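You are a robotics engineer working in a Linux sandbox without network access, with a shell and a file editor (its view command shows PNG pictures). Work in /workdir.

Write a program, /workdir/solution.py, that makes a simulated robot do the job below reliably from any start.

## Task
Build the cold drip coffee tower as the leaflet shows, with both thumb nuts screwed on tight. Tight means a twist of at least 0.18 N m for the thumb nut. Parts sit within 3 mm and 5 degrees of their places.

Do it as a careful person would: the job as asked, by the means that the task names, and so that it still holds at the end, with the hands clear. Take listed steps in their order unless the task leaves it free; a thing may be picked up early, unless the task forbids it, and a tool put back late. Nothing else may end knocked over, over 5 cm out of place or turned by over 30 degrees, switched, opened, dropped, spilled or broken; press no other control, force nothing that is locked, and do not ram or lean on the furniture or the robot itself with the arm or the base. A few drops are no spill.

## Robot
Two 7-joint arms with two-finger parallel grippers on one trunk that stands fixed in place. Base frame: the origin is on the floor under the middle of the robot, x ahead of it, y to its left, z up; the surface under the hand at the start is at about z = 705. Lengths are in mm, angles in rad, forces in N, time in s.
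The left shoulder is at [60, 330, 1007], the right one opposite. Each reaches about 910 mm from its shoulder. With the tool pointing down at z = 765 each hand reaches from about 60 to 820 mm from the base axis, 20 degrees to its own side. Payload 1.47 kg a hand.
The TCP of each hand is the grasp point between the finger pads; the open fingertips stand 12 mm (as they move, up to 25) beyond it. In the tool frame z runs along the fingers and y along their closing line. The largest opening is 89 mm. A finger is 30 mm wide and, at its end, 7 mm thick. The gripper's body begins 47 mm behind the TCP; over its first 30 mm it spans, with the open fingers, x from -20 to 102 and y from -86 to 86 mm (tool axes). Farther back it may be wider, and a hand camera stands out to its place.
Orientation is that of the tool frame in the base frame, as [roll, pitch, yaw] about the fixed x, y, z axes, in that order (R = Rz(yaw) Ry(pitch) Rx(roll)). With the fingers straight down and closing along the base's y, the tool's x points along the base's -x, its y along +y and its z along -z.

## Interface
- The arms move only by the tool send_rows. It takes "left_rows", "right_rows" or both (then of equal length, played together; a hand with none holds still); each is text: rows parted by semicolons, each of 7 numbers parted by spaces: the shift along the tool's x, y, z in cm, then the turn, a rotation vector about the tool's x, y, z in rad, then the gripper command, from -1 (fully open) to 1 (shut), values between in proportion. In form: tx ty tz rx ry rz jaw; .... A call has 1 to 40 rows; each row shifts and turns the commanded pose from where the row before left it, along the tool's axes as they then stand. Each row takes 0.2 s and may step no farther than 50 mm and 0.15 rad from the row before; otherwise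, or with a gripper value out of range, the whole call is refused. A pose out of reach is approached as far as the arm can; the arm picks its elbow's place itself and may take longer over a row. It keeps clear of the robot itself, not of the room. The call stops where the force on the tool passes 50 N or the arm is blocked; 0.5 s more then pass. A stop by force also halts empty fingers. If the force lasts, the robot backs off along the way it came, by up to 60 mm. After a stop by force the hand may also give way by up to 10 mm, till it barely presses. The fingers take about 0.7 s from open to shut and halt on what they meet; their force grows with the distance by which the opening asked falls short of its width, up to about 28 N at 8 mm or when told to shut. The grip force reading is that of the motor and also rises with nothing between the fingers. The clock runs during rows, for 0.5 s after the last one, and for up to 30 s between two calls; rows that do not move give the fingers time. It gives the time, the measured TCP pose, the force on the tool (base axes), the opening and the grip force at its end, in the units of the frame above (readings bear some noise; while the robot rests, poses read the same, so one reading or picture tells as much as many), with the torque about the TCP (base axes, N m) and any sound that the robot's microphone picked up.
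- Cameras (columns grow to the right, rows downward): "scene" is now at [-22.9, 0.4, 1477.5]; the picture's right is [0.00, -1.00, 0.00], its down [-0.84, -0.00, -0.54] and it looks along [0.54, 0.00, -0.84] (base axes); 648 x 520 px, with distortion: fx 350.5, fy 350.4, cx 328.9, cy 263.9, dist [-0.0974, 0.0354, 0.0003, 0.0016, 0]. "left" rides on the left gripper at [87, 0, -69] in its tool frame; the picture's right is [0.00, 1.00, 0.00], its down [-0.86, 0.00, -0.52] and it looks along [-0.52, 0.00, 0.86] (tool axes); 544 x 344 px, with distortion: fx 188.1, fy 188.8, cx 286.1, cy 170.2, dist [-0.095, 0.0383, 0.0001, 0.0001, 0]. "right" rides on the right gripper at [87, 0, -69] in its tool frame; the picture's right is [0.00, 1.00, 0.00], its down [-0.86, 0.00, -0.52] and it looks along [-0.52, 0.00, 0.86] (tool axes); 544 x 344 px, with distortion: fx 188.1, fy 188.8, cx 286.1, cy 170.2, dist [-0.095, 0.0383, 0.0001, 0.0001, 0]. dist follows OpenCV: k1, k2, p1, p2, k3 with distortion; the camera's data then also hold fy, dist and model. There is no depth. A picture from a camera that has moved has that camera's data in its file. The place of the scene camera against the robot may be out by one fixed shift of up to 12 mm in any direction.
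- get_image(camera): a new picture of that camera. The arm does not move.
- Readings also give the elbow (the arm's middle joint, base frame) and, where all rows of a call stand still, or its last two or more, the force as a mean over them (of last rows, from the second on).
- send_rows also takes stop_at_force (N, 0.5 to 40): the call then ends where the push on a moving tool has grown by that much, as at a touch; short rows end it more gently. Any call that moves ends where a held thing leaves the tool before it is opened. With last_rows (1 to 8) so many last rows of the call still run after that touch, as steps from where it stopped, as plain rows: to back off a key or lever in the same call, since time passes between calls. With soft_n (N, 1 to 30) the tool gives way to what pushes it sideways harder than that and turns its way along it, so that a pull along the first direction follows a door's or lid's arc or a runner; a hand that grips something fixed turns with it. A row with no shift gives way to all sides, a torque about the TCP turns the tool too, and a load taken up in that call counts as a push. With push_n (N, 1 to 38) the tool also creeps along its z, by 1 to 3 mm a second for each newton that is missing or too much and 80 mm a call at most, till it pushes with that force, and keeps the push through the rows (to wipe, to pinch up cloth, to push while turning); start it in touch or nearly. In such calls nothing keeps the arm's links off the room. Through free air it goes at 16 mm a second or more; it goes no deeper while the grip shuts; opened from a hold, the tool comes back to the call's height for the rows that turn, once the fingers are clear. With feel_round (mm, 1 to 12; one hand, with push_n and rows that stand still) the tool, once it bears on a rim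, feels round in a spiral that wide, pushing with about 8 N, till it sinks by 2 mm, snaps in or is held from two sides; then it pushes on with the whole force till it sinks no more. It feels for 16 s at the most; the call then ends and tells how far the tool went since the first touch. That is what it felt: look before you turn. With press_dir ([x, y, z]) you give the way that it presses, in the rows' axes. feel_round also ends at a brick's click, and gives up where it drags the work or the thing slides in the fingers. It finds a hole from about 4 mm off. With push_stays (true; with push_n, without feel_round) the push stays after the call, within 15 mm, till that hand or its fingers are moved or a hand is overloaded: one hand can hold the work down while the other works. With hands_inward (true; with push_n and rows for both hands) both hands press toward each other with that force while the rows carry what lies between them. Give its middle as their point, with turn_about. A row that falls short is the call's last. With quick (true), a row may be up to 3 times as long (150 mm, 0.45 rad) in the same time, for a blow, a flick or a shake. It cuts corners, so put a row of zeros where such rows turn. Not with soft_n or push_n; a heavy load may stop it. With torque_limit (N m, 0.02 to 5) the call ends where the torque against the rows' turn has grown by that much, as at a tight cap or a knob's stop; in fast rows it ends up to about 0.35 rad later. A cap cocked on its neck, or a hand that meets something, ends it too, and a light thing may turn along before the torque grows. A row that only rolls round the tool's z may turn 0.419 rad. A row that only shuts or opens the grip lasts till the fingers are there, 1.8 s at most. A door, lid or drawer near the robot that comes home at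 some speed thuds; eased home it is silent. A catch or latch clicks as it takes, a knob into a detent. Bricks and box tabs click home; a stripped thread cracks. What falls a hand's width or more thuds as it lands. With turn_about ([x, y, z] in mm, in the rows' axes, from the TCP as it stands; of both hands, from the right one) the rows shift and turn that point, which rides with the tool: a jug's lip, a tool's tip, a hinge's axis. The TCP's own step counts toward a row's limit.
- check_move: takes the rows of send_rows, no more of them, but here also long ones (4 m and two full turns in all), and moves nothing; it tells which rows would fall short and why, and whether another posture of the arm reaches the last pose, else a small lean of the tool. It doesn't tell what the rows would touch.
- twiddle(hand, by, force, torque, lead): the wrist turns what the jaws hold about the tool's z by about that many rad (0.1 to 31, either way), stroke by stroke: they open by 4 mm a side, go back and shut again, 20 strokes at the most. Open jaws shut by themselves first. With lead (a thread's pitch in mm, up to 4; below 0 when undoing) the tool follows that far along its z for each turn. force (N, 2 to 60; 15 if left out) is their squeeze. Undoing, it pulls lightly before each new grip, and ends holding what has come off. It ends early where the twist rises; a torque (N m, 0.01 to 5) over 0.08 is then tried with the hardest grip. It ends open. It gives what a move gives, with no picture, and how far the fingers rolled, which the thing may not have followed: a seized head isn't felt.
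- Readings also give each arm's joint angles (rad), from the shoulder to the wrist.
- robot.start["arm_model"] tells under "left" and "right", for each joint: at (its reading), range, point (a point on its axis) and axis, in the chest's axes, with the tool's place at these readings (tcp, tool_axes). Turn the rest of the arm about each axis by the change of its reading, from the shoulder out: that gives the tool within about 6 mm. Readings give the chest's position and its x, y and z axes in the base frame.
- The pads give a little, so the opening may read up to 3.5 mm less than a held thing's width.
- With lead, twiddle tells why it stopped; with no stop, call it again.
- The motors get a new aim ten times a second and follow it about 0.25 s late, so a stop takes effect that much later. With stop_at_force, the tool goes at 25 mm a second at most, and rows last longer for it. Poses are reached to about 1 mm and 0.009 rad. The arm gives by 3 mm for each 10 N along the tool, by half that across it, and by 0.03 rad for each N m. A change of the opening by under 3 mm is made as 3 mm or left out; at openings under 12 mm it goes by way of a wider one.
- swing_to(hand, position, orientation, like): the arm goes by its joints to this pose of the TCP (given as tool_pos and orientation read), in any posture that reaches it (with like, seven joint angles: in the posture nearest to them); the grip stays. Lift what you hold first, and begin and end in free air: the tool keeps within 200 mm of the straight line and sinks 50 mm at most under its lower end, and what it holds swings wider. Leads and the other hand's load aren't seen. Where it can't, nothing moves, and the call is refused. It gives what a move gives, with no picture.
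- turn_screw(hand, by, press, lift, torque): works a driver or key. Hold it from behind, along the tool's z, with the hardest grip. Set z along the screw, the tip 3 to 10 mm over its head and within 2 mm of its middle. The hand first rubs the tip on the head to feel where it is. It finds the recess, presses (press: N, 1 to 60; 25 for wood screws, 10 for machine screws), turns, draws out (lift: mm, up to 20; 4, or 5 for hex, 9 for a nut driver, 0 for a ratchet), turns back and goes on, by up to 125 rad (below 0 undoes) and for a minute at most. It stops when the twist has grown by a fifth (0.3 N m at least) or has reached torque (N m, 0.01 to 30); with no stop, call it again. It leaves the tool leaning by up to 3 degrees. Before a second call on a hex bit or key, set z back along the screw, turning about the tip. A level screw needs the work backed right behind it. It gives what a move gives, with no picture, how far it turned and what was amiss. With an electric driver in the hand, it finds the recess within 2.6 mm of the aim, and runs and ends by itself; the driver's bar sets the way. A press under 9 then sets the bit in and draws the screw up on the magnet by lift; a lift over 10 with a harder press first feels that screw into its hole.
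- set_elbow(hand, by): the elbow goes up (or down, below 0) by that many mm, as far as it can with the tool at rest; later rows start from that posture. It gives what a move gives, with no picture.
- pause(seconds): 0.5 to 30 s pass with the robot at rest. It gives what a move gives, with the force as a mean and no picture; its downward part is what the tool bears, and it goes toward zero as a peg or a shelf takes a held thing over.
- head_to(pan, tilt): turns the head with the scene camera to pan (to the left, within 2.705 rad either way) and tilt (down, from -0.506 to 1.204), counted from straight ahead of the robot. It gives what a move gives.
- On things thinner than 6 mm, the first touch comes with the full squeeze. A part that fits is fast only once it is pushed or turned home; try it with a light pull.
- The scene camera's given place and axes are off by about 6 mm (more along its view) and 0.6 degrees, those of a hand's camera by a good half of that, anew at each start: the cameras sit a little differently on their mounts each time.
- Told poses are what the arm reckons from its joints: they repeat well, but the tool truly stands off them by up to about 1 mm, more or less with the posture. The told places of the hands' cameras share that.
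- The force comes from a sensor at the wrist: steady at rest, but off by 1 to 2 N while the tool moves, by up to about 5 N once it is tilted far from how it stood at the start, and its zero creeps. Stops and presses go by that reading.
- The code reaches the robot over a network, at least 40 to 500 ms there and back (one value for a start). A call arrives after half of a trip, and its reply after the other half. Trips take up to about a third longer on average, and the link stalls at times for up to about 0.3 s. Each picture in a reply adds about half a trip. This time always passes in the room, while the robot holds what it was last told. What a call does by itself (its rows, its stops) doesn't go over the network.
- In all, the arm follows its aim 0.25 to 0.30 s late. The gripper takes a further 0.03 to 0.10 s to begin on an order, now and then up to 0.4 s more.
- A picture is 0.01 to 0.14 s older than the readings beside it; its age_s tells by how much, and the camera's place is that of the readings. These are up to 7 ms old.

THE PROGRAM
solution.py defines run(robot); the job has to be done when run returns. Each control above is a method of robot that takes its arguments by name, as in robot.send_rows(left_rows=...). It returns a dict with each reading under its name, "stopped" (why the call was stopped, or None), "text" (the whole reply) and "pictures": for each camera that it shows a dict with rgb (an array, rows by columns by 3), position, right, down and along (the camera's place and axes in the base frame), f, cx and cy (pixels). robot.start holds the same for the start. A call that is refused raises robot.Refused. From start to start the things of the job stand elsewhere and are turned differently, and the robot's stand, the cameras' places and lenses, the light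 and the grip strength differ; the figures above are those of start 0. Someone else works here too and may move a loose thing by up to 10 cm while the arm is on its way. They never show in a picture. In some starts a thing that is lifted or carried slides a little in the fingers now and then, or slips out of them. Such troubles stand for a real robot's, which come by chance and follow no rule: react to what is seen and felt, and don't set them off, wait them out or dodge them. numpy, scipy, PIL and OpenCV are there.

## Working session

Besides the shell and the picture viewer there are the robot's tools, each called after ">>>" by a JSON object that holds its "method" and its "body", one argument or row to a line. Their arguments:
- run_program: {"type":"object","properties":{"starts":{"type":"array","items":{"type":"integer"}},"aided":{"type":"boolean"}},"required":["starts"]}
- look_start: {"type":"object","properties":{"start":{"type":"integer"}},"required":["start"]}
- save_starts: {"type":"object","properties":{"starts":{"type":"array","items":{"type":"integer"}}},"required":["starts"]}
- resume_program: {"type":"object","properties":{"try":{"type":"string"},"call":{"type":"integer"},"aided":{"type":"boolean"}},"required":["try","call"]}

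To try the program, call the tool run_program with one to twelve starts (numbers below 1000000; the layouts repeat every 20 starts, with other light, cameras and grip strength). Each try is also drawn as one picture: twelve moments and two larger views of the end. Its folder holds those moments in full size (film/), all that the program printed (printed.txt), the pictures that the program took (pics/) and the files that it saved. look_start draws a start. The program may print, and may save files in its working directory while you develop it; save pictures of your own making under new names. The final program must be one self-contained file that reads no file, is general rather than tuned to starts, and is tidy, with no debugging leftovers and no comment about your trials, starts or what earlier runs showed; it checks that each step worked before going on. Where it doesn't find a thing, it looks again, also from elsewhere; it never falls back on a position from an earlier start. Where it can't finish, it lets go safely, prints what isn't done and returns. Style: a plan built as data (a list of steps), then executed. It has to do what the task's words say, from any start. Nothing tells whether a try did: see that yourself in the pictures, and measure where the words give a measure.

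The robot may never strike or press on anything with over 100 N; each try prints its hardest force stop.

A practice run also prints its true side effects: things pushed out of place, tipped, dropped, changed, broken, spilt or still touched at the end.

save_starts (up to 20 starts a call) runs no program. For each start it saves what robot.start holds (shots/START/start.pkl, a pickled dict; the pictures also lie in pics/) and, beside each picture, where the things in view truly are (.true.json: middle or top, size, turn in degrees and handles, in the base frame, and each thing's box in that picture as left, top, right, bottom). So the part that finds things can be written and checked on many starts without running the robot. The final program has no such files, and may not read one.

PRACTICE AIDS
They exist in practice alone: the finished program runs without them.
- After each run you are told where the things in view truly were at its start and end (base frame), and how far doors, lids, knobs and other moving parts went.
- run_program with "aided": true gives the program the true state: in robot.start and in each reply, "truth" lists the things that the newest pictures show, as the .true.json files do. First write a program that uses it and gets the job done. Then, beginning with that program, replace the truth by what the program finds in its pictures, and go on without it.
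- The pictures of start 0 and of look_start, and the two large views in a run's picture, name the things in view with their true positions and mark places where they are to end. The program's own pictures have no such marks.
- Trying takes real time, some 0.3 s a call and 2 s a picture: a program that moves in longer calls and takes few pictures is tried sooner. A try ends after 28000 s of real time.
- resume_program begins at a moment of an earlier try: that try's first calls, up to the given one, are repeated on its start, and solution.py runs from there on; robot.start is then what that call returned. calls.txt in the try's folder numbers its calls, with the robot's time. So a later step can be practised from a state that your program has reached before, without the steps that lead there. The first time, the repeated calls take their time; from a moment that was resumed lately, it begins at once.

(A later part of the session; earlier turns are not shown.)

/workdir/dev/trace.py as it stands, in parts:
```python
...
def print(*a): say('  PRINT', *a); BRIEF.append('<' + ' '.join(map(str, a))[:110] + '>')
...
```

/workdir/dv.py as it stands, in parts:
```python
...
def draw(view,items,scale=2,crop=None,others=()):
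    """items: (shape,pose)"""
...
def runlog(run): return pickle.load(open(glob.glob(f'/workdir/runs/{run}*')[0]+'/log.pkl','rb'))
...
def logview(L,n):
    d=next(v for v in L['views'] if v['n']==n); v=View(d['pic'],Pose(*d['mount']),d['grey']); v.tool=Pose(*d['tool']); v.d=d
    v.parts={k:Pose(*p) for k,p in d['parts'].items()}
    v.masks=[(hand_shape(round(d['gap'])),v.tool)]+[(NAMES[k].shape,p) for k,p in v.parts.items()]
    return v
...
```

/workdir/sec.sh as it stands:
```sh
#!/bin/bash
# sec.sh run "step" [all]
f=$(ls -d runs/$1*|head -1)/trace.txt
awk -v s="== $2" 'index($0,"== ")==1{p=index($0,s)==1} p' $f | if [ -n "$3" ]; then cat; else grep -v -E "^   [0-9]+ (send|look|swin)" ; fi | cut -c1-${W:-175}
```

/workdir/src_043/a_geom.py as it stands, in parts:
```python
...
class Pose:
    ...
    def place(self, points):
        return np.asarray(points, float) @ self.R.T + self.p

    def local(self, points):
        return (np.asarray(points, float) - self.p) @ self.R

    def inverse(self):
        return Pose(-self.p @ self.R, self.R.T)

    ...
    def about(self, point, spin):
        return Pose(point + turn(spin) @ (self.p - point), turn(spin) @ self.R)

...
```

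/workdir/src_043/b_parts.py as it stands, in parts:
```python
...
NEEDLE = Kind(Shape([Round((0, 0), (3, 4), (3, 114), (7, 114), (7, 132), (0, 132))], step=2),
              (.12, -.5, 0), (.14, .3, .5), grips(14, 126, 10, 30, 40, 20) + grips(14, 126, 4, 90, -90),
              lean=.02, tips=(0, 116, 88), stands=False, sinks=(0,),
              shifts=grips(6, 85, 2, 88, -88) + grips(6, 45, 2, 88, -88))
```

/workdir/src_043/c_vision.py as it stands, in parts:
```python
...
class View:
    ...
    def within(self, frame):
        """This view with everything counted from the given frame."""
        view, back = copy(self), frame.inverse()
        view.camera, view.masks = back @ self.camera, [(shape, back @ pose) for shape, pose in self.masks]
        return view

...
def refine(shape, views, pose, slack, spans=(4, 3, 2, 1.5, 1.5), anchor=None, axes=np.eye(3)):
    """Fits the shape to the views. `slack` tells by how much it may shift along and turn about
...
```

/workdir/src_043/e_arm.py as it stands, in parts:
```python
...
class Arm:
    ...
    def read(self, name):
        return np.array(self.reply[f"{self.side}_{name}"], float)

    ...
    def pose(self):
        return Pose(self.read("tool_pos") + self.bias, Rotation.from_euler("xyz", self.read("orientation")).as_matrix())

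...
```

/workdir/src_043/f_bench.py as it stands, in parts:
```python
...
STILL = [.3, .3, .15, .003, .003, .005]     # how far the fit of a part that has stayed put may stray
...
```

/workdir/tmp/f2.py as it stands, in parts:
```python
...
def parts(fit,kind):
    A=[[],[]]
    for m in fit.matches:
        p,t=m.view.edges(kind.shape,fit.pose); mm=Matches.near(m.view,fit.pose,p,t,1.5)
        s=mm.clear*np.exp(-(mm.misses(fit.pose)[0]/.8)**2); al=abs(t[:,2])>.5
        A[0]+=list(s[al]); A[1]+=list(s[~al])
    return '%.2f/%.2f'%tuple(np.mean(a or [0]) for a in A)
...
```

```bash
cd /workdir && W=170 ./sec.sh 043_start238 "valve needle" | head -70; W=170 ./sec.sh 043_start231 "flask lid" all | head -30
```

```text
== valve needle at call 709
  pick valve needle left grip 0 [436.1 240.1 706.1] y-15.0 t[-2.4  2.6] tilt 4
  stays True [0.39] 0.38
  track valve needle moved [ 0.4 -1.4  0.1] [436.5 238.7 706.2] y-15.0 t[-2.4  3.5] true None
  stays True [0.29] 0.35
  track valve needle moved [-0.2  0.5 -0.2] [436.3 239.2 706.1] y-15.1 t[-2.2  3.1] true None
  track valve needle moved [ 0.1 -0.4 -0.1] [436.5 238.8 706. ] y-15.1 t[-2.3  3.3] true None
  held d [0. 0. 0.] [0. 0. 0.] is [ 379.7   48.1 1089.3] y-27.5 t[-0.1 -0.4] 0.4 0.45  true None
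  seat d [ 0.   0.2 -0.2] [441.9  15.9 945. ] y-27.3 t[0. 0.] 
  held d [0. 0. 0.] [0. 0. 0.] is [ 441.4   15.9 1065.8] y-27.4 t[-0.2  0.1] 0.43 0.43  true None
  seat d [-0.   0.1 -0.1] [441.9  16.  944.9] y-27.3 t[0. 0.] 
  held d [0. 0. 0.] [0. 0. 0.] is [ 441.5   15.6 1052.5] y-26.9 t[0.3 0.1] 0.39 0.41  true None
  seat d [ 0.2  0.3 -0.3] [442.2  16.3 944.6] y-27.2 t[0. 0.] 
  lined up, off [ 0.5  0.4 -0.5]
  lowered to 52.4 for -5.0 STOP
  held d [0. 0. 0.] [0. 0. 0.] is [443.2  16.2 999.6] y-26.9 t[0.3 0.2] 0.48 0.53  true None
  lined up, off [ 0.3  0.  -0.4]
  lowered to 52.5 for -5.0 STOP
  held d [0. 0. 0.] [0. 0. 0.] is [442.3  15.9 999.7] y-26.9 t[0.3 0.2] 0.45 0.47  true None
  lined up, off [ 0.3 -0.4 -0.4]
  lowered to 52.1 for -5.0 STOP
  held d [0. 0. 0.] [0. 0. 0.] is [ 443.5   15.  1000.1] y-26.9 t[0.3 0.2] 0.46 0.55  true None
  lined up, off [ 0.2  0.2 -0.3]
  lowered to 52.3 for -5.0 STOP
  held d [0. 0. 0.] [0. 0. 0.] is [443.5  17.1 999.7] y-26.9 t[0.3 0.2] 0.43 0.5  true None
  lined up, off [-0.4  0.1  1.3]
  lowered to 52.2 for -5.0 STOP
  held d [0. 0. 0.] [0. 0. 0.] is [443.4  15.8 999.7] y-26.9 t[0.3 0.2] 0.47 0.53  true None
  lined up, off [ 0.2 -0.4  0.6]
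  lowered to 52.5 for -5.0 STOP
  held d [0. 0. 0.] [0. 0. 0.] is [442.3  14.8 999.6] y-26.9 t[0.3 0.2] 0.45 0.5  true None
  lined up, off [-0.1 -0.1 -0.7]
  lowered to 52.0 for -5.0 STOP
  held d [0. 0. 0.] [0. 0. 0.] is [ 442.5   16.9 1000.5] y-26.9 t[0.3 0.2] 0.44 0.5  true None
  lined up, off [-0.2 -0.1 -0. ]
  lowered to 52.2 for -5.0 STOP
  held d [0. 0. 0.] [0. 0. 0.] is [ 443.3   14.5 1000.2] y-26.9 t[0.3 0.2] 0.47 0.52  true None
  lined up, off [-0.3  0.4  0.2]
  lowered to 52.1 for -5.0 STOP
  held d [0. 0. 0.] [0. 0. 0.] is [ 444.2   17.7 1000.1] y-26.9 t[0.3 0.2] 0.42 0.5  true None
  lined up, off [0.4 0.6 0.2]
  lowered to 52.2 for -5.0 STOP
  held d [0. 0. 0.] [0. 0. 0.] is [441.6  16.7 999.8] y-26.9 t[0.3 0.2] 0.48 0.55  true None
  lined up, off [-0.3 -0.5 -0.1]
  lowered to 52.3 for -5.0 STOP
  held d [0. 0. 0.] [0. 0. 0.] is [ 443.1   13.5 1000.1] y-26.9 t[0.3 0.2] 0.43 0.49  true None
  lined up, off [-0.   0.5  0.6]
  lowered to 52.6 for -5.0 STOP
  held d [0. 0. 0.] [0. 0. 0.] is [443.1  18.8 999.8] y-26.9 t[0.3 0.2] 0.48 0.51  true None
  lined up, off [ 0.2 -0.5 -0.4]
  lowered to 52.2 for -5.0 STOP
  held d [0. 0. 0.] [0. 0. 0.] is [444.9  15.9 999.6] y-26.9 t[0.3 0.2] 0.45 0.48  true None
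  lined up, off [-0.3  0.4  0.7]
  lowered to 52.4 for -5.0 STOP
  held d [0. 0. 0.] [0. 0. 0.] is [441.1  14.6 999.9] y-26.9 t[0.3 0.2] 0.42 0.52  true None
  lined up, off [-0.2  0.5  0.5]
  lowered to 52.5 for -5.0 STOP
  held d [0. 0. 0.] [0. 0. 0.] is [ 441.1   17.5 1000.2] y-26.9 t[0.3 0.2] 0.46 0.52  true None
  lined up, off [ 0.5  0.3 -0.4]
  lowered to 52.1 for -5.0 STOP
  held d [0. 0. 0.] [0. 0. 0.] is [442.6  14.7 999.7] y-26.9 t[0.3 0.2] 0.44 0.52  true None
  lined up, off [ 0.6 -0.1  0.2]
  lowered to 52.3 for -5.0 STOP
  held d [0. 0. 0.] [0. 0. 0.] is [ 442.3   17.8 1000. ] y-26.9 t[0.3 0.2] 0.42 0.49  true None
  lined up, off [-0.3 -0.5 -0.5]
  lowered to 51.9 for -5.0 STOP
  held d [0. 0. 0.] [0. 0. 0.] is [ 443.8   14.  1000.3] y-26.9 t[0.3 0.2] 0.4 0.5  true None
  lined up, off [-0.3  0.2  0.8]
  lowered to 52.5 for -5.0 STOP
  held d [0. 0. 0.] [0. 0. 0.] is [444.4  17.1 999.8] y-26.9 t[0.3 0.2] 0.44 0.5  true None
== flask lid at call 688
  pick flask lid left grip 0 [416.5 282.6 706.5] y0.0 t[-0.  0.] tilt 0
   689 send l [ 411.7  282.4 1110.4] F[-0.3 -0.3  0.2] T[ 40. -30.  20.] gap 88.7 j6 1.0 el 1242   
   690 send l [411.5 283.4 836.2] F[-0.5 -0.2  0.5] T[ 30. -40.  10.] gap 88.7 j6 -0.1 el 1301   
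   691 send l [411.4 283.5 836.1] F[-0.5 -0.2  0.5] T[ 30. -30.  10.] gap 70.0 j6 -0.1 el 1301   
   692 look
  stays True [0.59] 0.6
  track flask lid moved [-0.3  0.1 -0.1] [416.2 282.7 706.4] y0.0 t[-0.  0.] true None
   693 send l [411.2 282.4 809. ] F[-0.7 -0.1  0.1] T[ 20. -80.   0.] gap 70.0 j6 -0.3 el 1303 {'stop_at_force': 6} stopped in row 8 (left hand): the arm was blocked (arm
  PRINT flask lid: the hand met something on its way to the flask lid
  find_again flask lid [416.2 282.7 716.4]
   694 send l [411.4 282.4 809.2] F[-0.7 -0.2  0.4] T[ 30. -70.  10.] gap 70.0 j6 -0.3 el 1303   
   695 send l [411.3 282.  944.9] F[0.  0.1 0.2] T[-20.  10. -20.] gap 70.0 j6 0.4 el 1260   
   696 send l [386.5 353.8 945.1] F[-0.2  0.   1.2] T[10. 10. 10.] gap 70.0 j6 0.7 el 1255   
   697 look
   698 send l [387.4 211.3 944.9] F[-0.5  0.   0.6] T[ 10. -40. -10.] gap 70.0 j6 0.7 el 1272   
   699 look
   700 send l [307.  282.1 944.6] F[-0.1 -0.4  0.5] T[50.  0. 10.] gap 70.0 j6 1.0 el 1163   
   701 look
  found again [417.3 283.  707.9] y0.0 t[-0.  0.] tilt 0 true None
  pick flask lid left grip 1 [417.3 283.  707.9] y-30.0 t[-0.  0.] tilt 0
   702 send l [411.  287.6 835.9] F[-0.5  0.2  0.5] T[  0. -30.   0.] gap 70.0 j6 -0.3 el 1285   
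   703 send l [410.7 287.6 835.8] F[-0.5  0.2  0.5] T[  0. -20.   0.] gap 70.0 j6 -0.3 el 1285   
   704 look
  stays True [0.61] 0.64
  track flask lid moved [-0.3  0.2 -0. ] [417.  283.1 707.8] y-30.0 t[-0.  0.] true None
   705 send l [409.9 286.1 765.4] F[-0.6  0.   0.2] T[ 20. -60.  30.] gap 70.0 j6 -0.7 el 1238 {'stop_at_force': 6}  
   706 look
  stays True [0.48] 0.49
  track flask lid moved [-0.2  0.2  0. ] [416.8 283.3 707.9] y-30.0 t[ 0. -0.] true None
```

```bash
cd /workdir && W=200 ./sec.sh 043_start238 "valve needle" all | sed -n '1,42p'; echo ...;  W=200 ./sec.sh 043_start238 "valve needle" all | tail -32; W=200 ./sec.sh 043_start238 "water flask" | tail -14; grep "found valve" runs/043_start238/trace.txt; grep -h "pick valve needle" runs/04*/trace.txt | cut -c1-110
```

```text
== valve needle at call 709
  pick valve needle left grip 0 [436.1 240.1 706.1] y-15.0 t[-2.4  2.6] tilt 4
   710 send l [ 422.3  251.6 1079.8] F[ 0.  -0.8 -0.1] T[100.   0.  80.] gap 88.7 j6 0.8 el 1244   
   711 send l [425.5 250.4 949.3] F[ 0.  -0.8 -0.4] T[ 90. -20.  80.] gap 88.7 j6 0.3 el 1270   
   712 send l [425.4 250.4 949.6] F[-0.1 -0.6 -0.3] T[ 70. -40.  80.] gap 29.6 j6 0.3 el 1270   
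   713 look
  stays True [0.39] 0.38
  track valve needle moved [ 0.4 -1.4  0.1] [436.5 238.7 706.2] y-15.0 t[-2.4  3.5] true None
   714 send l [424.  250.3 878.2] F[ 0.  -0.8 -0.5] T[ 90. -30.  90.] gap 29.6 j6 -0.0 el 1297 {'stop_at_force': 6}  
   715 look
  stays True [0.29] 0.35
  track valve needle moved [-0.2  0.5 -0.2] [436.3 239.2 706.1] y-15.1 t[-2.2  3.1] true None
   716 send l [423.7 247.8 844.4] F[-0.1 -0.8 -0.4] T[100. -30. 100.] gap 29.6 j6 -0.2 el 1301 {'stop_at_force': 6}  
   717 look
  track valve needle moved [ 0.1 -0.4 -0.1] [436.5 238.8 706. ] y-15.1 t[-2.3  3.3] true None
   718 send l [424.1 248.  844.8] F[-0.1 -0.2  1.1] T[180. -10. 100.] gap 14.1 j6 -0.2 el 1302   
   719 look
   720 send l [424.1 248.1 869.7] F[ 0.  -0.8 -0.9] T[150. -10. 100.] gap 14.1 j6 -0.1 el 1299   
   721 send l [ 424.1  247.  1155.4] F[ 0.1 -1.  -1.3] T[110. -50. 100.] gap 14.1 j6 1.0 el 1250   
   722 send l [ 373.4   50.4 1229.4] F[-0.1 -1.  -0.6] T[110. -10. 100.] gap 14.1 j6 1.2 el 1272   
   723 look
  held d [0. 0. 0.] [0. 0. 0.] is [ 379.7   48.1 1089.3] y-27.5 t[-0.1 -0.4] 0.4 0.45  true None
  seat d [ 0.   0.2 -0.2] [441.9  15.9 945. ] y-27.3 t[0. 0.] 
   724 send l [ 436.1   19.4 1228.7] F[ 0.1 -0.8 -1. ] T[ 90. -30.  80.] gap 14.1 j6 1.1 el 1294   
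   725 send l [ 434.9   19.9 1205.1] F[-0.2 -1.  -1. ] T[120. -50. 100.] gap 14.1 j6 1.1 el 1292 {'stop_at_force': 6}  
   726 look
  held d [0. 0. 0.] [0. 0. 0.] is [ 441.4   15.9 1065.8] y-27.4 t[-0.2  0.1] 0.43 0.43  true None
  seat d [-0.   0.1 -0.1] [441.9  16.  944.9] y-27.3 t[0. 0.] 
   727 send l [ 436.5   19.6 1204.9] F[-0.3 -1.  -0.8] T[120. -60. 110.] gap 14.1 j6 1.1 el 1293   
   728 send l [ 436.4   19.5 1192.1] F[-0.3 -1.2 -0.8] T[140. -60. 130.] gap 14.1 j6 1.1 el 1292 {'stop_at_force': 6}  
   729 look
  held d [0. 0. 0.] [0. 0. 0.] is [ 441.5   15.6 1052.5] y-26.9 t[0.3 0.1] 0.39 0.41  true None
  seat d [ 0.2  0.3 -0.3] [442.2  16.3 944.6] y-27.2 t[0. 0.] 
   730 send l [ 437.5   20.6 1186.6] F[-0.3 -1.2 -0.9] T[150. -60. 120.] gap 14.1 j6 1.0 el 1292 {'stop_at_force': 3}  
  lined up, off [ 0.5  0.4 -0.5]
   731 send l [ 438.3   19.9 1146. ] F[-0.6 -1.1 -0.9] T[130. -80. 120.] gap 14.1 j6 0.9 el 1291 {'stop_at_force': 3.0}  
   732 send l [ 438.    20.1 1136.5] F[-0.5 -1.3 -0.2] T[ 150. -110.  140.] gap 14.1 j6 0.9 el 1289 {'stop_at_force': 3.0} stopped in row 13 (left hand): the force on the tool changed by as much as  
  lowered to 52.4 for -5.0 STOP
   733 send l [ 438.    20.1 1139.1] F[-0.3 -0.9 -1.2] T[100. -70.  90.] gap 14.1 j6 0.9 el 1289   
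   734 look
  held d [0. 0. 0.] [0. 0. 0.] is [443.2  16.2 999.6] y-26.9 t[0.3 0.2] 0.48 0.53  true None
   735 send l [ 437.2   20.  1139. ] F[-0.4 -1.  -0.9] T[120. -70. 110.] gap 14.1 j6 0.9 el 1289 {'stop_at_force': 3}  
...
  held d [0. 0. 0.] [0. 0. 0.] is [446.   12.6 969.4] y-26.9 t[ 2.9 -1.3] 0.58 0.58  true None
   891 send l [ 445.6   14.7 1108.8] F[-0.2 -1.2 -0.8] T[ 30. -90.  90.] gap 13.7 j6 0.8 el 1293 {'stop_at_force': 3}  
  lined up, off [-0.1 -0.6 -0.6]
   892 send l [ 446.1   14.6 1106.5] F[-0.5 -0.6 -0.1] T[ -20. -180.   60.] gap 13.7 j6 0.8 el 1293 {'stop_at_force': 3.0} stopped in row 5 (left hand): the force on the tool changed by as much as w 
  lowered to 22.4 for -5.0 STOP
   893 send l [ 446.    14.8 1110.1] F[-0.5 -0.9 -1.1] T[ 60. -60.  80.] gap 13.7 j6 0.8 el 1294   
   894 look
  held d [0. 0. 0.] [0. 0. 0.] is [445.   14.3 970.6] y-26.9 t[ 2.9 -1.3] 0.54 0.56  true None
   895 send l [ 448.5   13.1 1109.2] F[-0.4 -0.4 -1.2] T[ 90. -40.  70.] gap 13.7 j6 0.8 el 1294 {'stop_at_force': 3}  
  lined up, off [ 0.3  0.3 -0.3]
   896 send l [ 447.6   13.2 1101.8] F[-0.8 -0.2 -1.3] T[  40. -110.   70.] gap 13.7 j6 0.8 el 1294 {'stop_at_force': 3.0} stopped in row 10 (left hand): the force on the tool changed by as much as  
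  lowered to 17.7 for -5.0 STOP
   897 send l [ 447.9   12.6 1105.3] F[-0.7 -0.3 -1. ] T[110. -70.  80.] gap 13.7 j6 0.8 el 1294   
   898 look
  held d [0. 0. 0.] [0. 0. 0.] is [446.9  12.3 965.8] y-26.8 t[ 2.8 -1.4] 0.52 0.53  true None
   899 send l [ 446.8   12.6 1105.3] F[-0.2 -0.5 -0.8] T[ 90. -80.  80.] gap 13.7 j6 0.8 el 1294 {'stop_at_force': 3}  
   900 send l [ 446.7   13.2 1105. ] F[-0.1 -1.3  1.3] T[ -20. -170.   90.] gap 13.7 j6 0.8 el 1294 {'stop_at_force': 3}  
  lined up, off [ 0.5 -0.5  0.3]
   901 send l [ 447.5   13.8 1081.4] F[-0.2 -0.9  0.3] T[  50. -150.  100.] gap 13.7 j6 0.7 el 1294 {'stop_at_force': 3.0} stopped in row 25 (left hand): the force on the tool changed by as much as  
  lowered to -2.6 for -5.0 STOP
   902 send l [ 447.6   13.8 1081.5] F[-0.4 -1.  -0.5] T[110. -90. 110.] gap 23.6 j6 0.7 el 1294   
   903 send l [ 447.2   13.5 1126.2] F[-0.3 -0.8 -0.9] T[  60. -100.   80.] gap 23.6 j6 0.9 el 1294   
   904 send l [ 447.1   13.4 1126. ] F[-0.3 -0.7 -0.8] T[ 50. -90.  80.] gap 88.3 j6 0.9 el 1294   
   905 look
   906 send l [ 447.2   13.5 1142.8] F[-0.3 -0.8 -0.6] T[ 80. -90.  90.] gap 88.3 j6 0.9 el 1295   
   907 send l [ 416.9   82.1 1143. ] F[-0.4 -0.7 -0.4] T[ 90. -80.  60.] gap 88.3 j6 1.2 el 1287   
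   908 look
   909 send l [ 417.   -56.9 1142.6] F[ 0.1 -0.9 -0.5] T[100. -10.  60.] gap 88.3 j6 1.3 el 1300   
   910 look
   911 send l [ 337.9   12.3 1142. ] F[-0.4 -0.9 -0.8] T[ 110. -110.   80.] gap 88.3 j6 1.3 el 1275   
   912 look
  placed [444.6  13.7 944.2] y-26.9 t[0.3 0.1] off [ 2.4 -2.6 -0.4] [0.44] true None
  stays True [0.6] 0.61
  track water flask moved [-0.1  0.1  0.1] [509.8 402.5 708.7] y-0.2 t[-0.1 -0.1] true None
  stays True [0.61] 0.61
  track water flask moved [-0.1  0.   0.2] [509.7 402.5 708.9] y0.1 t[-0.1 -0.2] true None
  track water flask moved [-0.1 -0.1  0.1] [509.7 402.4 709. ] y0.9 t[-0.1 -0.3] true None
  held d [-0.3  0.2 -7.3] [0.1 0.2 0. ] is [378.4  47.2 999.9] y-27.5 t[ 0.3 -0.4] 0.34 0.72 SLID true None
  seat d [0.2 0.3 0.2] [441.8  14.5 941.6] y92.8 t[0. 0.] 
  held d [0. 0. 0.] [0. 0. 0.] is [442.3  14.5 982.4] y-27.3 t[0.1 0.4] 0.67 0.68  true None
  seat d [0.  0.1 0.1] [441.8  14.6 941.7] y92.8 t[0. 0.] 
  held d [0. 0. 0.] [0. 0. 0.] is [441.3  14.8 969.4] y-27.4 t[ 0.2 -0.1] 0.68 0.69  true None
  seat d [ 0.5 -0.1  0. ] [442.3  14.5 941.7] y92.6 t[0. 0.] 
  lined up, off [-0.6  0.5  0.3]
  lowered to -0.5 for -5.0 STOP
  placed [441.9  15.8 941.2] y-27.3 t[ 0.  -0.2] off [-0.4  1.2 -0.5] [0.55] true None
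  found valve needle [436.1 240.1 706.1] y-0.0 t[-2.4  2.6]
  pick valve needle left grip 0 [465.2  97.9 706.7] y-14.9 t[2.  0.4] tilt 2
  pick valve needle left grip 5 [447.5  99.5 755.3] y-173.0 t[54.5  4.9] tilt 107
  pick valve needle right grip 3 [ 373.6 -207.4  707.1] y93.9 t[-0.2 57.3] tilt 88
  pick valve needle left grip 5 [378.8 -63.3 752. ] y85.6 t[ -2.5 -54. ] tilt 109
  pick valve needle right grip 6 [378.8 -63.3 752. ] y-94.4 t[ -2.5 -54. ] tilt 109
  pick valve needle right grip 6 [386.6 -84.1 769.6] y-95.3 t[ -5.3 -51.3] tilt 116
  pick valve needle left grip 0 [427.9 244.3 707.3] y-0.0 t[1.6 1. ] tilt 2
  pick valve needle left grip 3 [406.7 270.4 714.2] y-4.8 t[57.1 -5.1] tilt 90
  pick valve needle left grip 0 [414.6 199.7 704.8] y-15.0 t[ 1.7 -1.4] tilt 2
  pick valve needle left grip 0 [414.9 197.  702.9] y-15.1 t[1.4 1.3] tilt 2
  pick valve needle left grip 0 [447.5 246.1 706.6] y0.1 t[ 1.5 -0. ] tilt 2
  pick valve needle left grip 0 [529.4 249.  708.1] y0.2 t[1.5 1.1] tilt 2
  pick valve needle left grip 0 [466.   99.3 708.3] y-15.0 t[ 1.6 -0.1] tilt 2
  pick valve needle left grip 0 [481.2  89.  707.6] y-15.0 t[1.6 0.6] tilt 2
  pick valve needle left grip 0 [404.9 101.5 708.8] y-15.0 t[ 1.6 -0.1] tilt 2
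  pick valve needle left grip 0 [391.  151.4 706.9] y-15.2 t[1.8 0.6] tilt 2
  pick valve needle left grip 0 [568.5 146.5 708.2] y-15.0 t[1.2 0.7] tilt 1
  pick valve needle left grip 0 [565.5 188.2 707.2] y-15.1 t[1.9 1. ] tilt 2
  pick valve needle left grip 0 [514.6 143.4 707.4] y-15.0 t[1.7 0.2] tilt 2
  pick valve needle left grip 0 [572.3  93.5 706.4] y-15.0 t[1.9 0.3] tilt 2
  pick valve needle left grip 0 [263.2  61.3 705. ] y-15.0 t[-0.3  0.5] tilt 1
  pick valve needle left grip 0 [517.4 152.4 709.3] y-15.0 t[1.8 0.6] tilt 2
  pick valve needle left grip 0 [465.4 148.1 708.4] y-15.0 t[2.3 1.3] tilt 3
  pick valve needle left grip 0 [541.9 252.3 707.6] y-0.1 t[1.9 0.6] tilt 2
  pick valve needle left grip 0 [528.  296.7 704.6] y-0.0 t[ 1.  -0.4] tilt 1
  pick valve needle left grip 0 [428.1 245.5 706.7] y-15.0 t[ 1.9 -0.3] tilt 2
  pick valve needle left grip 0 [480.  250.  707.8] y0.0 t[1.8 0.6] tilt 2
  pick valve needle left grip 0 [446.7 247.3 705.3] y-15.0 t[ 2.  -0.4] tilt 2
  pick valve needle left grip 0 [428.2 148.3 707. ] y-15.1 t[1.3 0.3] tilt 1
  pick valve needle left grip 0 [426.7 145.2 707.4] y-15.1 t[2.  1.9] tilt 3
  pick valve needle left grip 0 [464.8 251.6 708.3] y0.0 t[1.4 1. ] tilt 2
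  pick valve needle left grip 0 [567.6 148.3 705.5] y-15.1 t[ 1.1 -0.2] tilt 1
  pick valve needle left grip 0 [564.1 189.2 706.6] y-14.9 t[2.1 0.7] tilt 2
  pick valve needle left grip 0 [515.8 142.2 705. ] y-15.1 t[1.2 0. ] tilt 1
  pick valve needle left grip 0 [572.5  93.2 708.1] y-15.0 t[1.2 1.1] tilt 2
  pick valve needle left grip 0 [519.  151.8 708.6] y-15.0 t[1.6 0.7] tilt 2
  pick valve needle left grip 0 [467.4 151.7 704.9] y-14.9 t[ 1.7 -1.4] tilt 2
  pick valve needle left grip 0 [543.3 252.6 707.6] y-0.2 t[1.6 0.2] tilt 2
  pick valve needle left grip 0 [444.4 148.5 707.8] y-15.0 t[1.2 1.2] tilt 2
  pick valve needle left grip 0 [529.6 295.6 706.4] y0.1 t[0.9 0.2] tilt 1
  pick valve needle left grip 0 [515.7 293.5 708. ] y30.3 t[6.9 1.5] tilt 7
  pick valve needle left grip 0 [522.  285.7 707. ] y-30.1 t[-1.4  2. ] tilt 2
  pick valve needle left grip 0 [436.1 240.1 706.1] y-15.0 t[-2.4  2.6] tilt 4
  pick valve needle left grip 0 [479.8 250.6 705.9] y0.0 t[ 1.7 -0.1] tilt 2
  pick valve needle left grip 0 [443.8 150.  707. ] y-15.0 t[ 1.6 -0.1] tilt 2
```

```bash
cd /workdir && grep -h "blocked" runs/0[34]*/trace.txt | cut -c1-220 | head; grep -B2 -A12 "693" runs/043_start231/calls.txt | head -20 | cut -c1-300; cat tmp/f1.py
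```

```text
   693 send l [411.2 282.4 809. ] F[-0.7 -0.1  0.1] T[ 20. -80.   0.] gap 70.0 j6 -0.3 el 1303 {'stop_at_force': 6} stopped in row 8 (left hand): the arm was blocked (arm near the robot's bod 
691 1187.9 s send_rows
692 1188.0 s get_image
693 1190.6 s send_rows
694 1191.6 s send_rows
695 1193.2 s send_rows
696 1194.5 s send_rows
697 1194.6 s get_image
698 1196.4 s send_rows
699 1196.5 s get_image
700 1198.0 s send_rows
701 1198.0 s get_image
702 1208.8 s send_rows
703 1209.8 s send_rows
704 1209.9 s get_image
705 1214.0 s send_rows
exec(open('/workdir/dv.py').read())
import re
def cases(run):
    L=runlog(run); lines=open(glob.glob(f'runs/{run}*')[0]+'/trace.txt').read().splitlines(); out=[]
    for i,l in enumerate(lines):
        if l.startswith('  find_again') and '[' in l:
            name=l[13:l.index(' [')]; near=np.array([float(x) for x in l[l.index('[')+1:-1].split()])
            ns=[int(x.split()[0]) for x in lines[i:i+40] if x.endswith(' look')][:3]
            if len(ns)==3: out.append((L,name,near,ns))
    return out
def setup(L,name,ns):
    V=[logview(L,n) for n in ns]; b=Builder(Fake(L))
    for k,p in V[0].parts.items(): b.parts[k].pose=p
    return b,V
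def tru(V,name,pose):
    k=NAMES[name]; mid=pose.place([0,0,k.shape.height/2])
    T=[(norm(np.array(t['centre'])-mid),t['tilt']) for v in V for t in v.d['truth'] or [] if KIND.get(t['name']) is k]
    return '%.0f/%d'%min(T) if T else '-'
if __name__=='__main__':
  for run in sys.argv[1:]:
    for L,name,near,ns in cases(run):
        b,V=setup(L,name,ns); t0=time.time()
        F=b.search(b.parts[name],V,near,200,4,True)
        print(f'{name:18s}{time.time()-t0:3.0f}s',' | '.join(f'{f.score:.2f} n{f.count} t{f.pose.tilt/DEG:.0f} d{norm((f.pose.place(NAMES[name].shape.middle)-near)[:2]):.0f} e{tru(V,name,f.pose)}' for f in F[:4]))
```

```bash
cd /workdir && cat > tmp/q5.py <<'EOF'
exec(open('/workdir/dv.py').read())
L=runlog('043_start238'); ims=[]
for n in (713,715,717,719,723,729):
    v=logview(L,n); P=v.parts['valve needle']
    im=draw(v,[(NEEDLE.shape,P)],8,14); s=620/max(im.shape[:2]); im=cv2.resize(im,None,fx=s,fy=s); c=np.zeros((620,330,3),np.uint8); im=im[:620,:330]; c[:im.shape[0],:im.shape[1]]=im; ims.append(c)
cv2.imwrite('tmp/o.png',np.hstack(ims))
EOF
OMP_NUM_THREADS=1 python3 tmp/q5.py; W=200 ./sec.sh 043_start238 "valve needle" | grep -E "lowered|held" | awk '{print $1,$2,$3,$4,$5,$6,$7,$8,$9,$10,$11,$12,$13,$14,$15,$16,$17,$18}' | tail -44 | cut -c1-110
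```

```text
held d [0. 0. 0.] [0. 0. 0.] is [ 442.3 17.8 1000. ] y-26.9 t[0.3 0.2] 0.42
lowered to 51.9 for -5.0 STOP            
held d [0. 0. 0.] [0. 0. 0.] is [ 443.8 14. 1000.3] y-26.9 t[0.3 0.2] 0.4 0.5
lowered to 52.5 for -5.0 STOP            
held d [0. 0. 0.] [0. 0. 0.] is [444.4 17.1 999.8] y-26.9 t[0.3 0.2] 0.44 0.5 true
lowered to 52.3 for -5.0 STOP            
held d [0. 0. 0.] [0. 0. 0.] is [ 444.9 15.1 1000.2] y-26.9 t[0.3 0.2] 0.41 0.47
lowered to 52.5 for -5.0 STOP            
held d [0. 0. 0.] [0. 0. 0.] is [ 444.9 16.8 1000.2] y-26.9 t[0.3 0.2] 0.44 0.54
lowered to 52.4 for -5.0 STOP            
held d [0. 0. 0.] [0. 0. 0.] is [ 440.9 14.3 1000.2] y-26.9 t[0.3 0.2] 0.41 0.47
lowered to 52.2 for -5.0 STOP            
held d [-6.8 3.5 0.3] [ 1.5 2.9 -0. ] is [433.8 21.7 999.9] y-27.0 t[ 3.2 -1.3]
lowered to 25.2 for -5.0 STOP            
held d [0. 0. 0.] [0. 0. 0.] is [444.6 14. 973.5] y-27.0 t[ 3.2 -1.3] 0.58 0.59
lowered to 26.3 for -5.0 STOP            
held d [0. 0. 0.] [0. 0. 0.] is [442.9 14. 974. ] y-27.0 t[ 3.2 -1.3] 0.58
lowered to 23.3 for -5.0 STOP            
held d [0. 0. 0.] [0. 0. 0.] is [445.7 13.6 974.5] y-26.9 t[ 3.1 -1.3] 0.59 0.58
lowered to 24.8 for -5.0 STOP            
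held d [0. 0. 0.] [0. 0. 0.] is [444.4 14.7 974. ] y-26.9 t[ 3.1 -1.4] 0.6
lowered to 23.9 for -5.0 STOP            
held d [0. 0. 0.] [0. 0. 0.] is [444.9 14.6 974.2] y-26.9 t[ 3.1 -1.4] 0.59 0.6
lowered to 25.2 for -5.0 STOP            
held d [0. 0. 0.] [0. 0. 0.] is [443. 13. 974.3] y-26.9 t[ 3.1 -1.3] 0.58 0.58
lowered to 23.4 for -5.0 STOP            
held d [0. 0. 0.] [0. 0. 0.] is [444.4 15. 974.2] y-26.9 t[ 3.1 -1.3] 0.59 0.59
lowered to 22.2 for -5.0 STOP            
held d [0. 0. 0.] [0. 0. 0.] is [445.7 13.6 970.6] y-26.9 t[ 2.9 -1.3] 0.57 0.58
lowered to 22.1 for -5.0 STOP            
held d [0. 0. 0.] [0. 0. 0.] is [445.4 12.8 970.9] y-26.8 t[ 2.9 -1.4] 0.57 0.57
lowered to 21.2 for -5.0 STOP            
held d [0. 0. 0.] [0. 0. 0.] is [446. 12.1 969.8] y-26.9 t[ 3. -1.4] 0.58 0.58
lowered to 20.9 for -5.0 STOP            
held d [0. 0. 0.] [0. 0. 0.] is [446.2 14.7 970.1] y-26.9 t[ 2.9 -1.3] 0.58 0.58
lowered to 20.0 for -5.0 STOP            
held d [0. 0. 0.] [0. 0. 0.] is [446.5 13.3 970.4] y-26.9 t[ 2.9 -1.3] 0.57 0.57
lowered to 22.3 for -5.0 STOP            
held d [0. 0. 0.] [0. 0. 0.] is [446. 12.6 969.4] y-26.9 t[ 2.9 -1.3] 0.58 0.58
lowered to 22.4 for -5.0 STOP            
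held d [0. 0. 0.] [0. 0. 0.] is [445. 14.3 970.6] y-26.9 t[ 2.9 -1.3] 0.54 0.56
lowered to 17.7 for -5.0 STOP            
held d [0. 0. 0.] [0. 0. 0.] is [446.9 12.3 965.8] y-26.8 t[ 2.8 -1.4] 0.52 0.53
lowered to -2.6 for -5.0 STOP            
```

View /workdir/tmp/o.png

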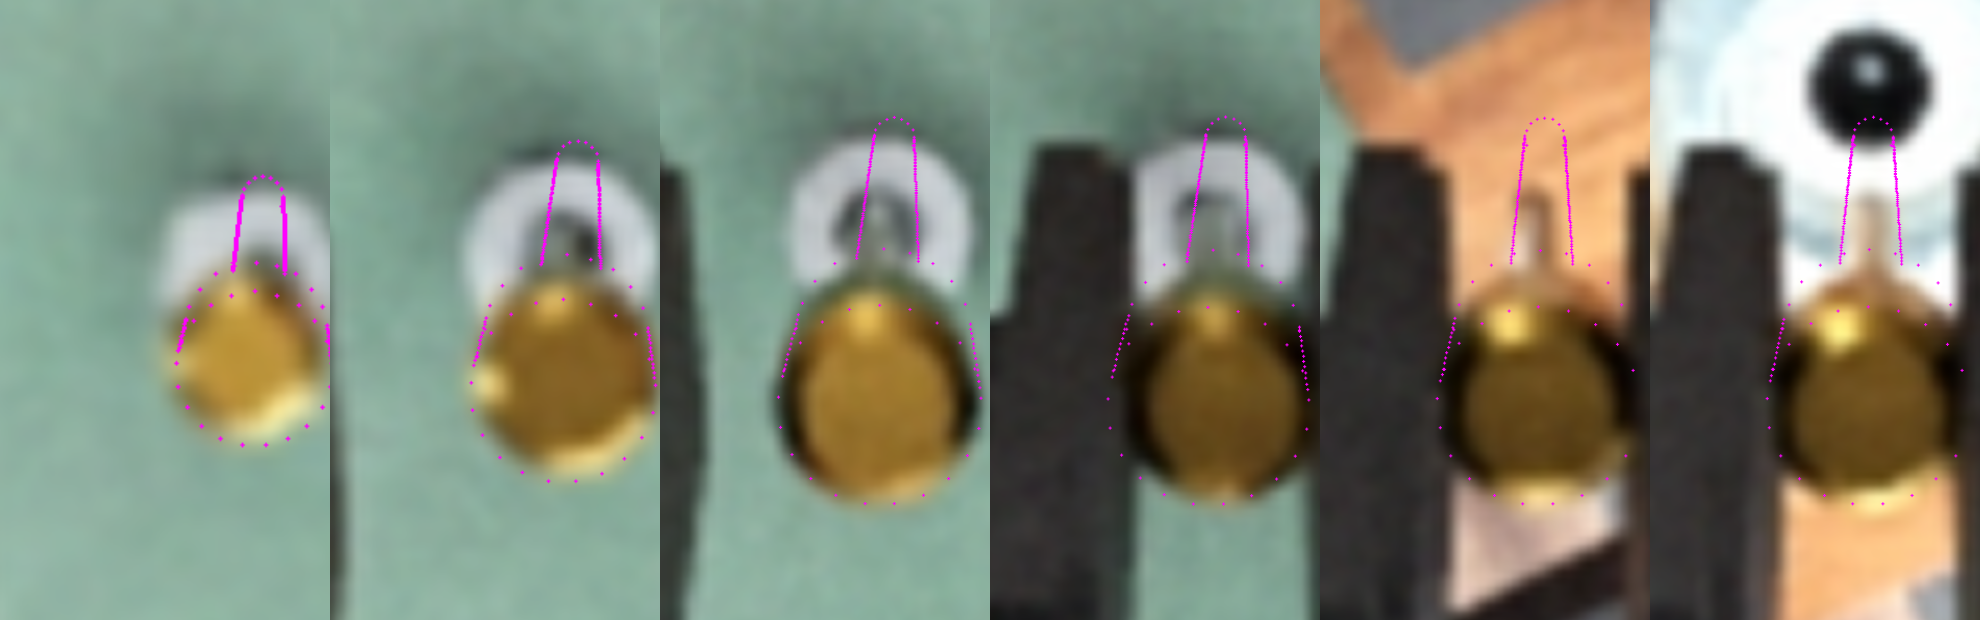

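```bash
cd /workdir && cat > tmp/q6.py <<'EOF'
exec(open('/workdir/dv.py').read())
import os
for d in sorted(glob.glob('runs/04[123]*')):
    run=os.path.basename(d); L=runlog(run)
    V=[v['n'] for v in L['views'] if v['holds']=='valve needle']
    if not V: continue
    txt=open(d+'/trace.txt').read().split('== valve needle')[1].split('== ')[0]
    out=[]
    for n in V[1:4]:
        v=logview(L,n); held=v.tool.inverse()@v.parts['valve needle']; w=v.within(v.tool)
        pads=held.place([0,0,126]); slack=[.7,.3,.2,.003,.02,.005]
        F=[refine(NEEDLE.shape,[w],held.about(pads,[0,s,0]),slack,spans=(3,2,1.5,1.5),axes=held.R) for s in (0,-.04,.04,-.08,.08,-.12,.12)]
        st=refine(NEEDLE.shape,[w],held,STILL,spans=(2,1.5,1.5)); b=max(F,key=lambda f:f.score)
        off=held.local(b.pose.p)
        out.append(f'{st.score:.2f}>{b.score:.2f} [{off[0]:5.1f} {off[1]:4.1f}]')
    print(run[-3:],txt.count('lined up'),'  '.join(out))
EOF
OMP_NUM_THREADS=1 python3 tmp/q6.py
```

```text
200 1 0.50>0.60 [-10.9 -0.9]  0.56>0.57 [ -0.7 -0.4]  0.58>0.66 [ -4.5 -0.3]
201 1 0.73>0.75 [ -0.6 -1.6]  0.64>0.66 [ -0.3 -1.3]  0.66>0.68 [ -4.3 -1.2]
202 1 0.77>0.77 [ -0.2 -0.5]  0.68>0.68 [ -0.3 -0.5]  0.64>0.72 [ -4.2 -0.5]
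203 1 0.56>0.59 [ -0.1 -0.8]  0.69>0.76 [ -3.8 -1.0]  0.58>0.75 [ -4.2 -0.8]
204 1 0.73>0.78 [ -0.6 -1.1]  0.61>0.65 [ -3.9 -0.7]  0.65>0.73 [ -4.7 -1.0]
205 1 0.60>0.65 [ -0.8 -1.1]  0.64>0.74 [ -5.3 -0.0]  0.55>0.61 [ -5.4 -0.1]
208 1 0.72>0.76 [ -0.4 -0.6]  0.51>0.56 [ -0.9 -0.7]  0.52>0.57 [-15.8 -0.5]
209 1 0.65>0.69 [ -4.6 -0.5]  0.64>0.69 [ -4.7 -0.5]  0.62>0.70 [ -4.4 -0.2]
210 1 0.39>0.72 [-14.5  1.5]  0.69>0.70 [ -4.0  1.3]  0.52>0.67 [ -4.6  1.1]
211 1 0.43>0.48 [  4.9 -1.2]  0.44>0.48 [ -5.0 -1.3]  0.55>0.61 [ -4.4 -0.8]
212 1 0.66>0.74 [ -5.0 -0.3]  0.63>0.74 [ -4.9 -0.1]  0.56>0.71 [ -4.7  0.0]
213 1 0.69>0.72 [ -0.0 -1.5]  0.54>0.58 [ -0.0 -1.2]  0.55>0.60 [ -4.5 -1.0]
214 1 0.54>0.61 [-10.5 -0.3]  0.60>0.64 [ -4.7  0.7]  0.62>0.72 [ -4.9 -0.1]
215 1 0.53>0.52 [ -0.0 -0.9]  0.44>0.44 [ -0.2 -0.7]  0.54>0.73 [ -4.7 -0.8]
217 1 0.56>0.56 [  0.0 -0.6]  0.56>0.56 [ -0.1 -0.5]  0.61>0.68 [ -5.0 -0.6]
218 1 0.64>0.64 [ -0.7 -0.4]  0.60>0.69 [ -5.0 -0.1]  0.46>0.55 [ -6.0 -1.0]
219 1 0.76>0.80 [ -4.4 -0.6]  0.68>0.69 [ -0.5  0.0]  0.65>0.72 [ -4.2 -0.5]
221 1 0.73>0.73 [ -0.5 -0.5]  0.58>0.59 [ -0.1 -0.3]  0.55>0.69 [ -5.7 -0.7]
226 1 0.57>0.62 [-10.1 -0.7]  0.65>0.64 [ -4.4 -0.5]  0.55>0.55 [ -4.5 -0.8]
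227 1 0.62>0.71 [-14.4 -0.6]  0.57>0.66 [ -4.2  0.6]  0.55>0.68 [ -5.0  0.6]
229 1 0.61>0.63 [-10.4 -1.0]  0.66>0.68 [ -0.2  0.0]  0.64>0.67 [ -3.8 -0.0]
230 1 0.75>0.76 [  0.4 -0.5]  0.60>0.66 [ -5.0 -0.5]  0.57>0.56 [  0.0 -0.0]
231 1 0.49>0.54 [ -4.7 -0.8]  0.52>0.64 [ -4.6 -0.4]  0.54>0.66 [ -3.8 -0.5]
232 1 0.66>0.77 [ -4.8  0.9]  0.59>0.59 [ -0.9  0.8]  0.47>0.56 [-10.9 -0.1]
233 1 0.70>0.73 [ -5.4 -0.6]  0.45>0.63 [ -5.7  0.1]  0.64>0.67 [ -4.6 -0.3]
234 1 0.65>0.65 [ -0.1 -0.6]  0.49>0.50 [ -0.4 -0.2]  0.58>0.60 [ -4.6  0.0]
235 1 0.75>0.75 [ -0.7  0.4]  0.63>0.64 [ -4.4  0.7]  0.60>0.59 [  0.1  0.6]
236 1 0.73>0.75 [ -4.2  0.3]  0.59>0.67 [ -4.6  0.3]  0.63>0.73 [ -4.3  0.3]
237 1 0.21>0.42 [-15.4 -0.3]  0.59>0.67 [ -4.2  0.4]  0.52>0.59 [-10.9  0.2]
238 39 0.34>0.62 [-10.5  1.2]  0.53>0.66 [-10.0  0.2]  0.27>0.57 [-11.0  0.3]
239 1 0.63>0.65 [ -5.0 -0.7]  0.48>0.53 [-10.0 -1.3]  0.54>0.66 [ -5.1 -0.7]
256 1 0.64>0.63 [ -0.0 -0.7]  0.61>0.63 [ -0.3 -0.6]  0.55>0.58 [ -4.0 -0.0]
```

```bash
cd /workdir && ls runs/043_start238/pics | head -50 | tr '\n' ' '; cat runs/043_start238/pics/$(ls runs/043_start238/pics | grep json | sed -n 12p); grep -n "get_image" runs/043_start238/calls.txt | head -24 | tr '\n' ';'; sed -n 1,60p runs/043_start238/trace.txt | cut -c1-60 | tr '\n' ';'
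```

```text
000_left.json 000_left.png 000_right.json 000_right.png 000_scene.json 000_scene.png 004_scene.json 004_scene.png 007_left.json 007_left.png 009_left.json 009_left.png 012_left.json 012_left.png 014_left.json 014_left.png 017_left.json 017_left.png 019_left.json 019_left.png 022_left.json 022_left.png 024_left.json 024_left.png 026_left.json 026_left.png 029_left.json 029_left.png 034_right.json 034_right.png 036_right.json 036_right.png 039_right.json 039_right.png 042_right.json 042_right.png 044_right.json 044_right.png 047_right.json 047_right.png 049_right.json 049_right.png 052_right.json 052_right.png 054_right.json 054_right.png 056_right.json 056_right.png 062_left.json 062_left.png {"position": [440.7, 213.5, 1048.3], "right": [0.0009, -1.0, -0.0048], "down": [-0.9938, -0.0014, 0.1113], "along": [-0.1113, 0.0047, -0.9938], "f": 188.1, "cx": 286.1, "cy": 170.2, "fy": 188.8, "dist": [-0.095, 0.0383, 0.0001, 0.0001, 0], "model": "radial", "age_s": 0.044}3:3 7.4 s get_image;5:5 16.8 s get_image;7:7 19.0 s get_image;9:9 22.5 s get_image;11:11 26.2 s get_image;13:13 28.2 s get_image;15:15 31.9 s get_image;17:17 35.6 s get_image;19:19 38.2 s get_image;21:21 40.6 s get_image;23:23 42.6 s get_image;27:27 49.0 s get_image;29:29 51.2 s get_image;31:31 54.8 s get_image;33:33 58.4 s get_image;35:35 60.3 s get_image;37:37 63.9 s get_image;39:39 67.7 s get_image;41:41 70.3 s get_image;43:43 72.7 s get_image;45:45 74.7 s get_image;50:50 112.1 s get_image;52:52 116.8 s get_image;54:54 119.8 s get_image;   1 swin l [ 379.7  399.9 1089.9] F[0.1 0.  0.3] T[20. 20. ;   2 swin r [ 379.9 -400.3 1089.6] F[-0.2  0.  -0.3] T[-10. ;   4 send l [389.4  34.1 954.5] F[-0.1  0.2  0.1] T[  0.  10;   6 send l [372.1 104.4 905.3] F[-0.2  0.1 -0.2] T[-20. -30;   8 send l [410.3  33.1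 904.3] F[0.  0.3 0.3] T[-50.   0.  ;   10 send l [ 380.5    5.3 1005.6] F[ 0.4  0.  -0.2] T[ 0. ;   12 send l [431.4 -66.4 904.4] F[-0.2  0.3  0.3] T[-40.   ;   14 send l [421.1  14.5 915.2] F[0.1 0.1 0.2] T[-20.  10. ;   16 send l [420.1   4.7 855.1] F[0.1 0.1 0. ] T[ 0. 20.  0;   18 send l [390.9 213.5 949.7] F[-0.1  0.   0.2] T[10. 10.;   20 send l [370.9 404.5 960.4] F[-0.4 -0.2  0.4] T[ 50. -2;   22 send l [301.1 304.5 974.7] F[-0.1  0.2  0.3] T[  0.  1;   24 send l [ 380.7  404.3 1089.4] F[-0.1  0.1  0.3] T[0. 0;   25 swin l [ 380.4  404.7 1089.8] F[-0.2  0.3  0.2] T[-30.;   26 send r [391.4 -25.5 953.9] F[-0.6 -0.3 -0.4] T[  20. -;   28 send r [372.4 -97.2 905.4] F[-0.2  0.2  0. ] T[-40. -2;   30 send r [412.4 -25.4 904.6] F[-0.1  0.3  0. ] T[-50.   ;   32 send r [ 381.8    4.1 1004.7] F[ 0.2  0.1 -0.2] T[-20.;   34 send r [430.7  74.1 904.3] F[ 0.  -0.5 -0.1] T[ 70. -3;   36 send r [422.1  -5.8 914.8] F[ 0.   0.1 -0.1] T[-20.   ;   38 send r [422.5   4.4 854.6] F[-0.4  0.  -0.2] T[-10. -7;   40 send r [ 391.1 -205.1  950.2] F[-0.4 -0.1 -0.2] T[  0.;   42 send r [ 371.7 -396.8  960.3] F[-0.6  0.1 -0.2] T[-20.;   44 send r [ 302.1 -296.2  974.9] F[-0.4 -0.3 -0.4] T[ 40.;  found tower base [442.2  14.8 705. ] y92.6 t[0. 0.];  found drip jug [524.1 198.8 708.3] y0.0 t[-0. -0.];  found jug funnel [341.7 193.6 708.6] y0.0 t[ 0. -0.];  found first long post [ 546.  -262.3  709.3] y-6.8 t[-0.  ;  found second long post [ 553.2 -192.5  709.1] y-6.5 t[ 0. ;  found cup shelf [ 310.  -239.6  715. ] y117.1 t[-10.8  -0.;  found grounds cup [520.9 301.1 708.7] y-0.0 t[-0.1 -0. ];  found sieve disc [420.7 344.5 709.1] y-0.0 t[ 0. -0.];  found cup lid [334.3 288.3 709. ] y0.0 t[ 0. -0.];  found first short post [ 538.6 -332.5  707.9] y-6.9 t[ 0. ;  found second short post [ 531.4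 -402.2  708.3] y-6.0 t[-0.;  found flask shelf [ 467.  -249.1  716. ] y84.1 t[-2.5  0.2;  found first thumb nut [ 367.9 -379.4  708. ] y-0.0 t[-0.  ;  found second thumb nut [ 447.4 -387.8  708.4] y0.0 t[-0. -;  found water flask [509.9 402.4 708.7] y0.0 t[-0.  -0.1];  found valve needle [436.1 240.1 706.1] y-0.0 t[-2.4  2.6];  found flask lid [327.1 383.3 707.5] y-0.0 t[-0.  0.];== drip jug at call 45;  pick drip jug left grip 0 [524.1 198.8 708.3] y-15.0 t[-0.;   46 send r [ 381.3 -385.9 1089.9] F[0.1 0.  0. ] T[-10.  2;   47 swin r [ 379.8 -385.5 1089.5] F[ 0.1 -0.1 -0.2] T[-10.;   48 send l [518.1 200.1 894.4] F[-0.7  0.3  0.5] T[  0. -3;   49 send l [518.2 200.  894.8] F[-0.7  0.2  0.4] T[ 10. -5;   50 look;  stays True [0.63] 0.63;  track drip jug moved [-0.1  0.2  0.1] [524.  199.  708.4] ;   51 send l [519.6 200.6 826.3] F[-0.6  0.1  0.5] T[ 10. -3;   52 look;  stays True [0.65] 0.67;  track drip jug moved [-0.1  0.   0.2] [523.8 199.  708.6] ;   53 send l [518.9 199.1 798. ] F[-0.7  0.   0.4] T[ 20. -3;   54 look;  track drip jug moved [-0.  -0.   0.1] [523.8 199.  708.7] ;   55 send l [518.9 198.7 798.1] F[-0.5  0.2  0.4] T[ 50. -2;   56 look;   57 send l [518.2 198.9 822.5] F[-0.5  0.1 -0.3] T[10.  0.;
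```

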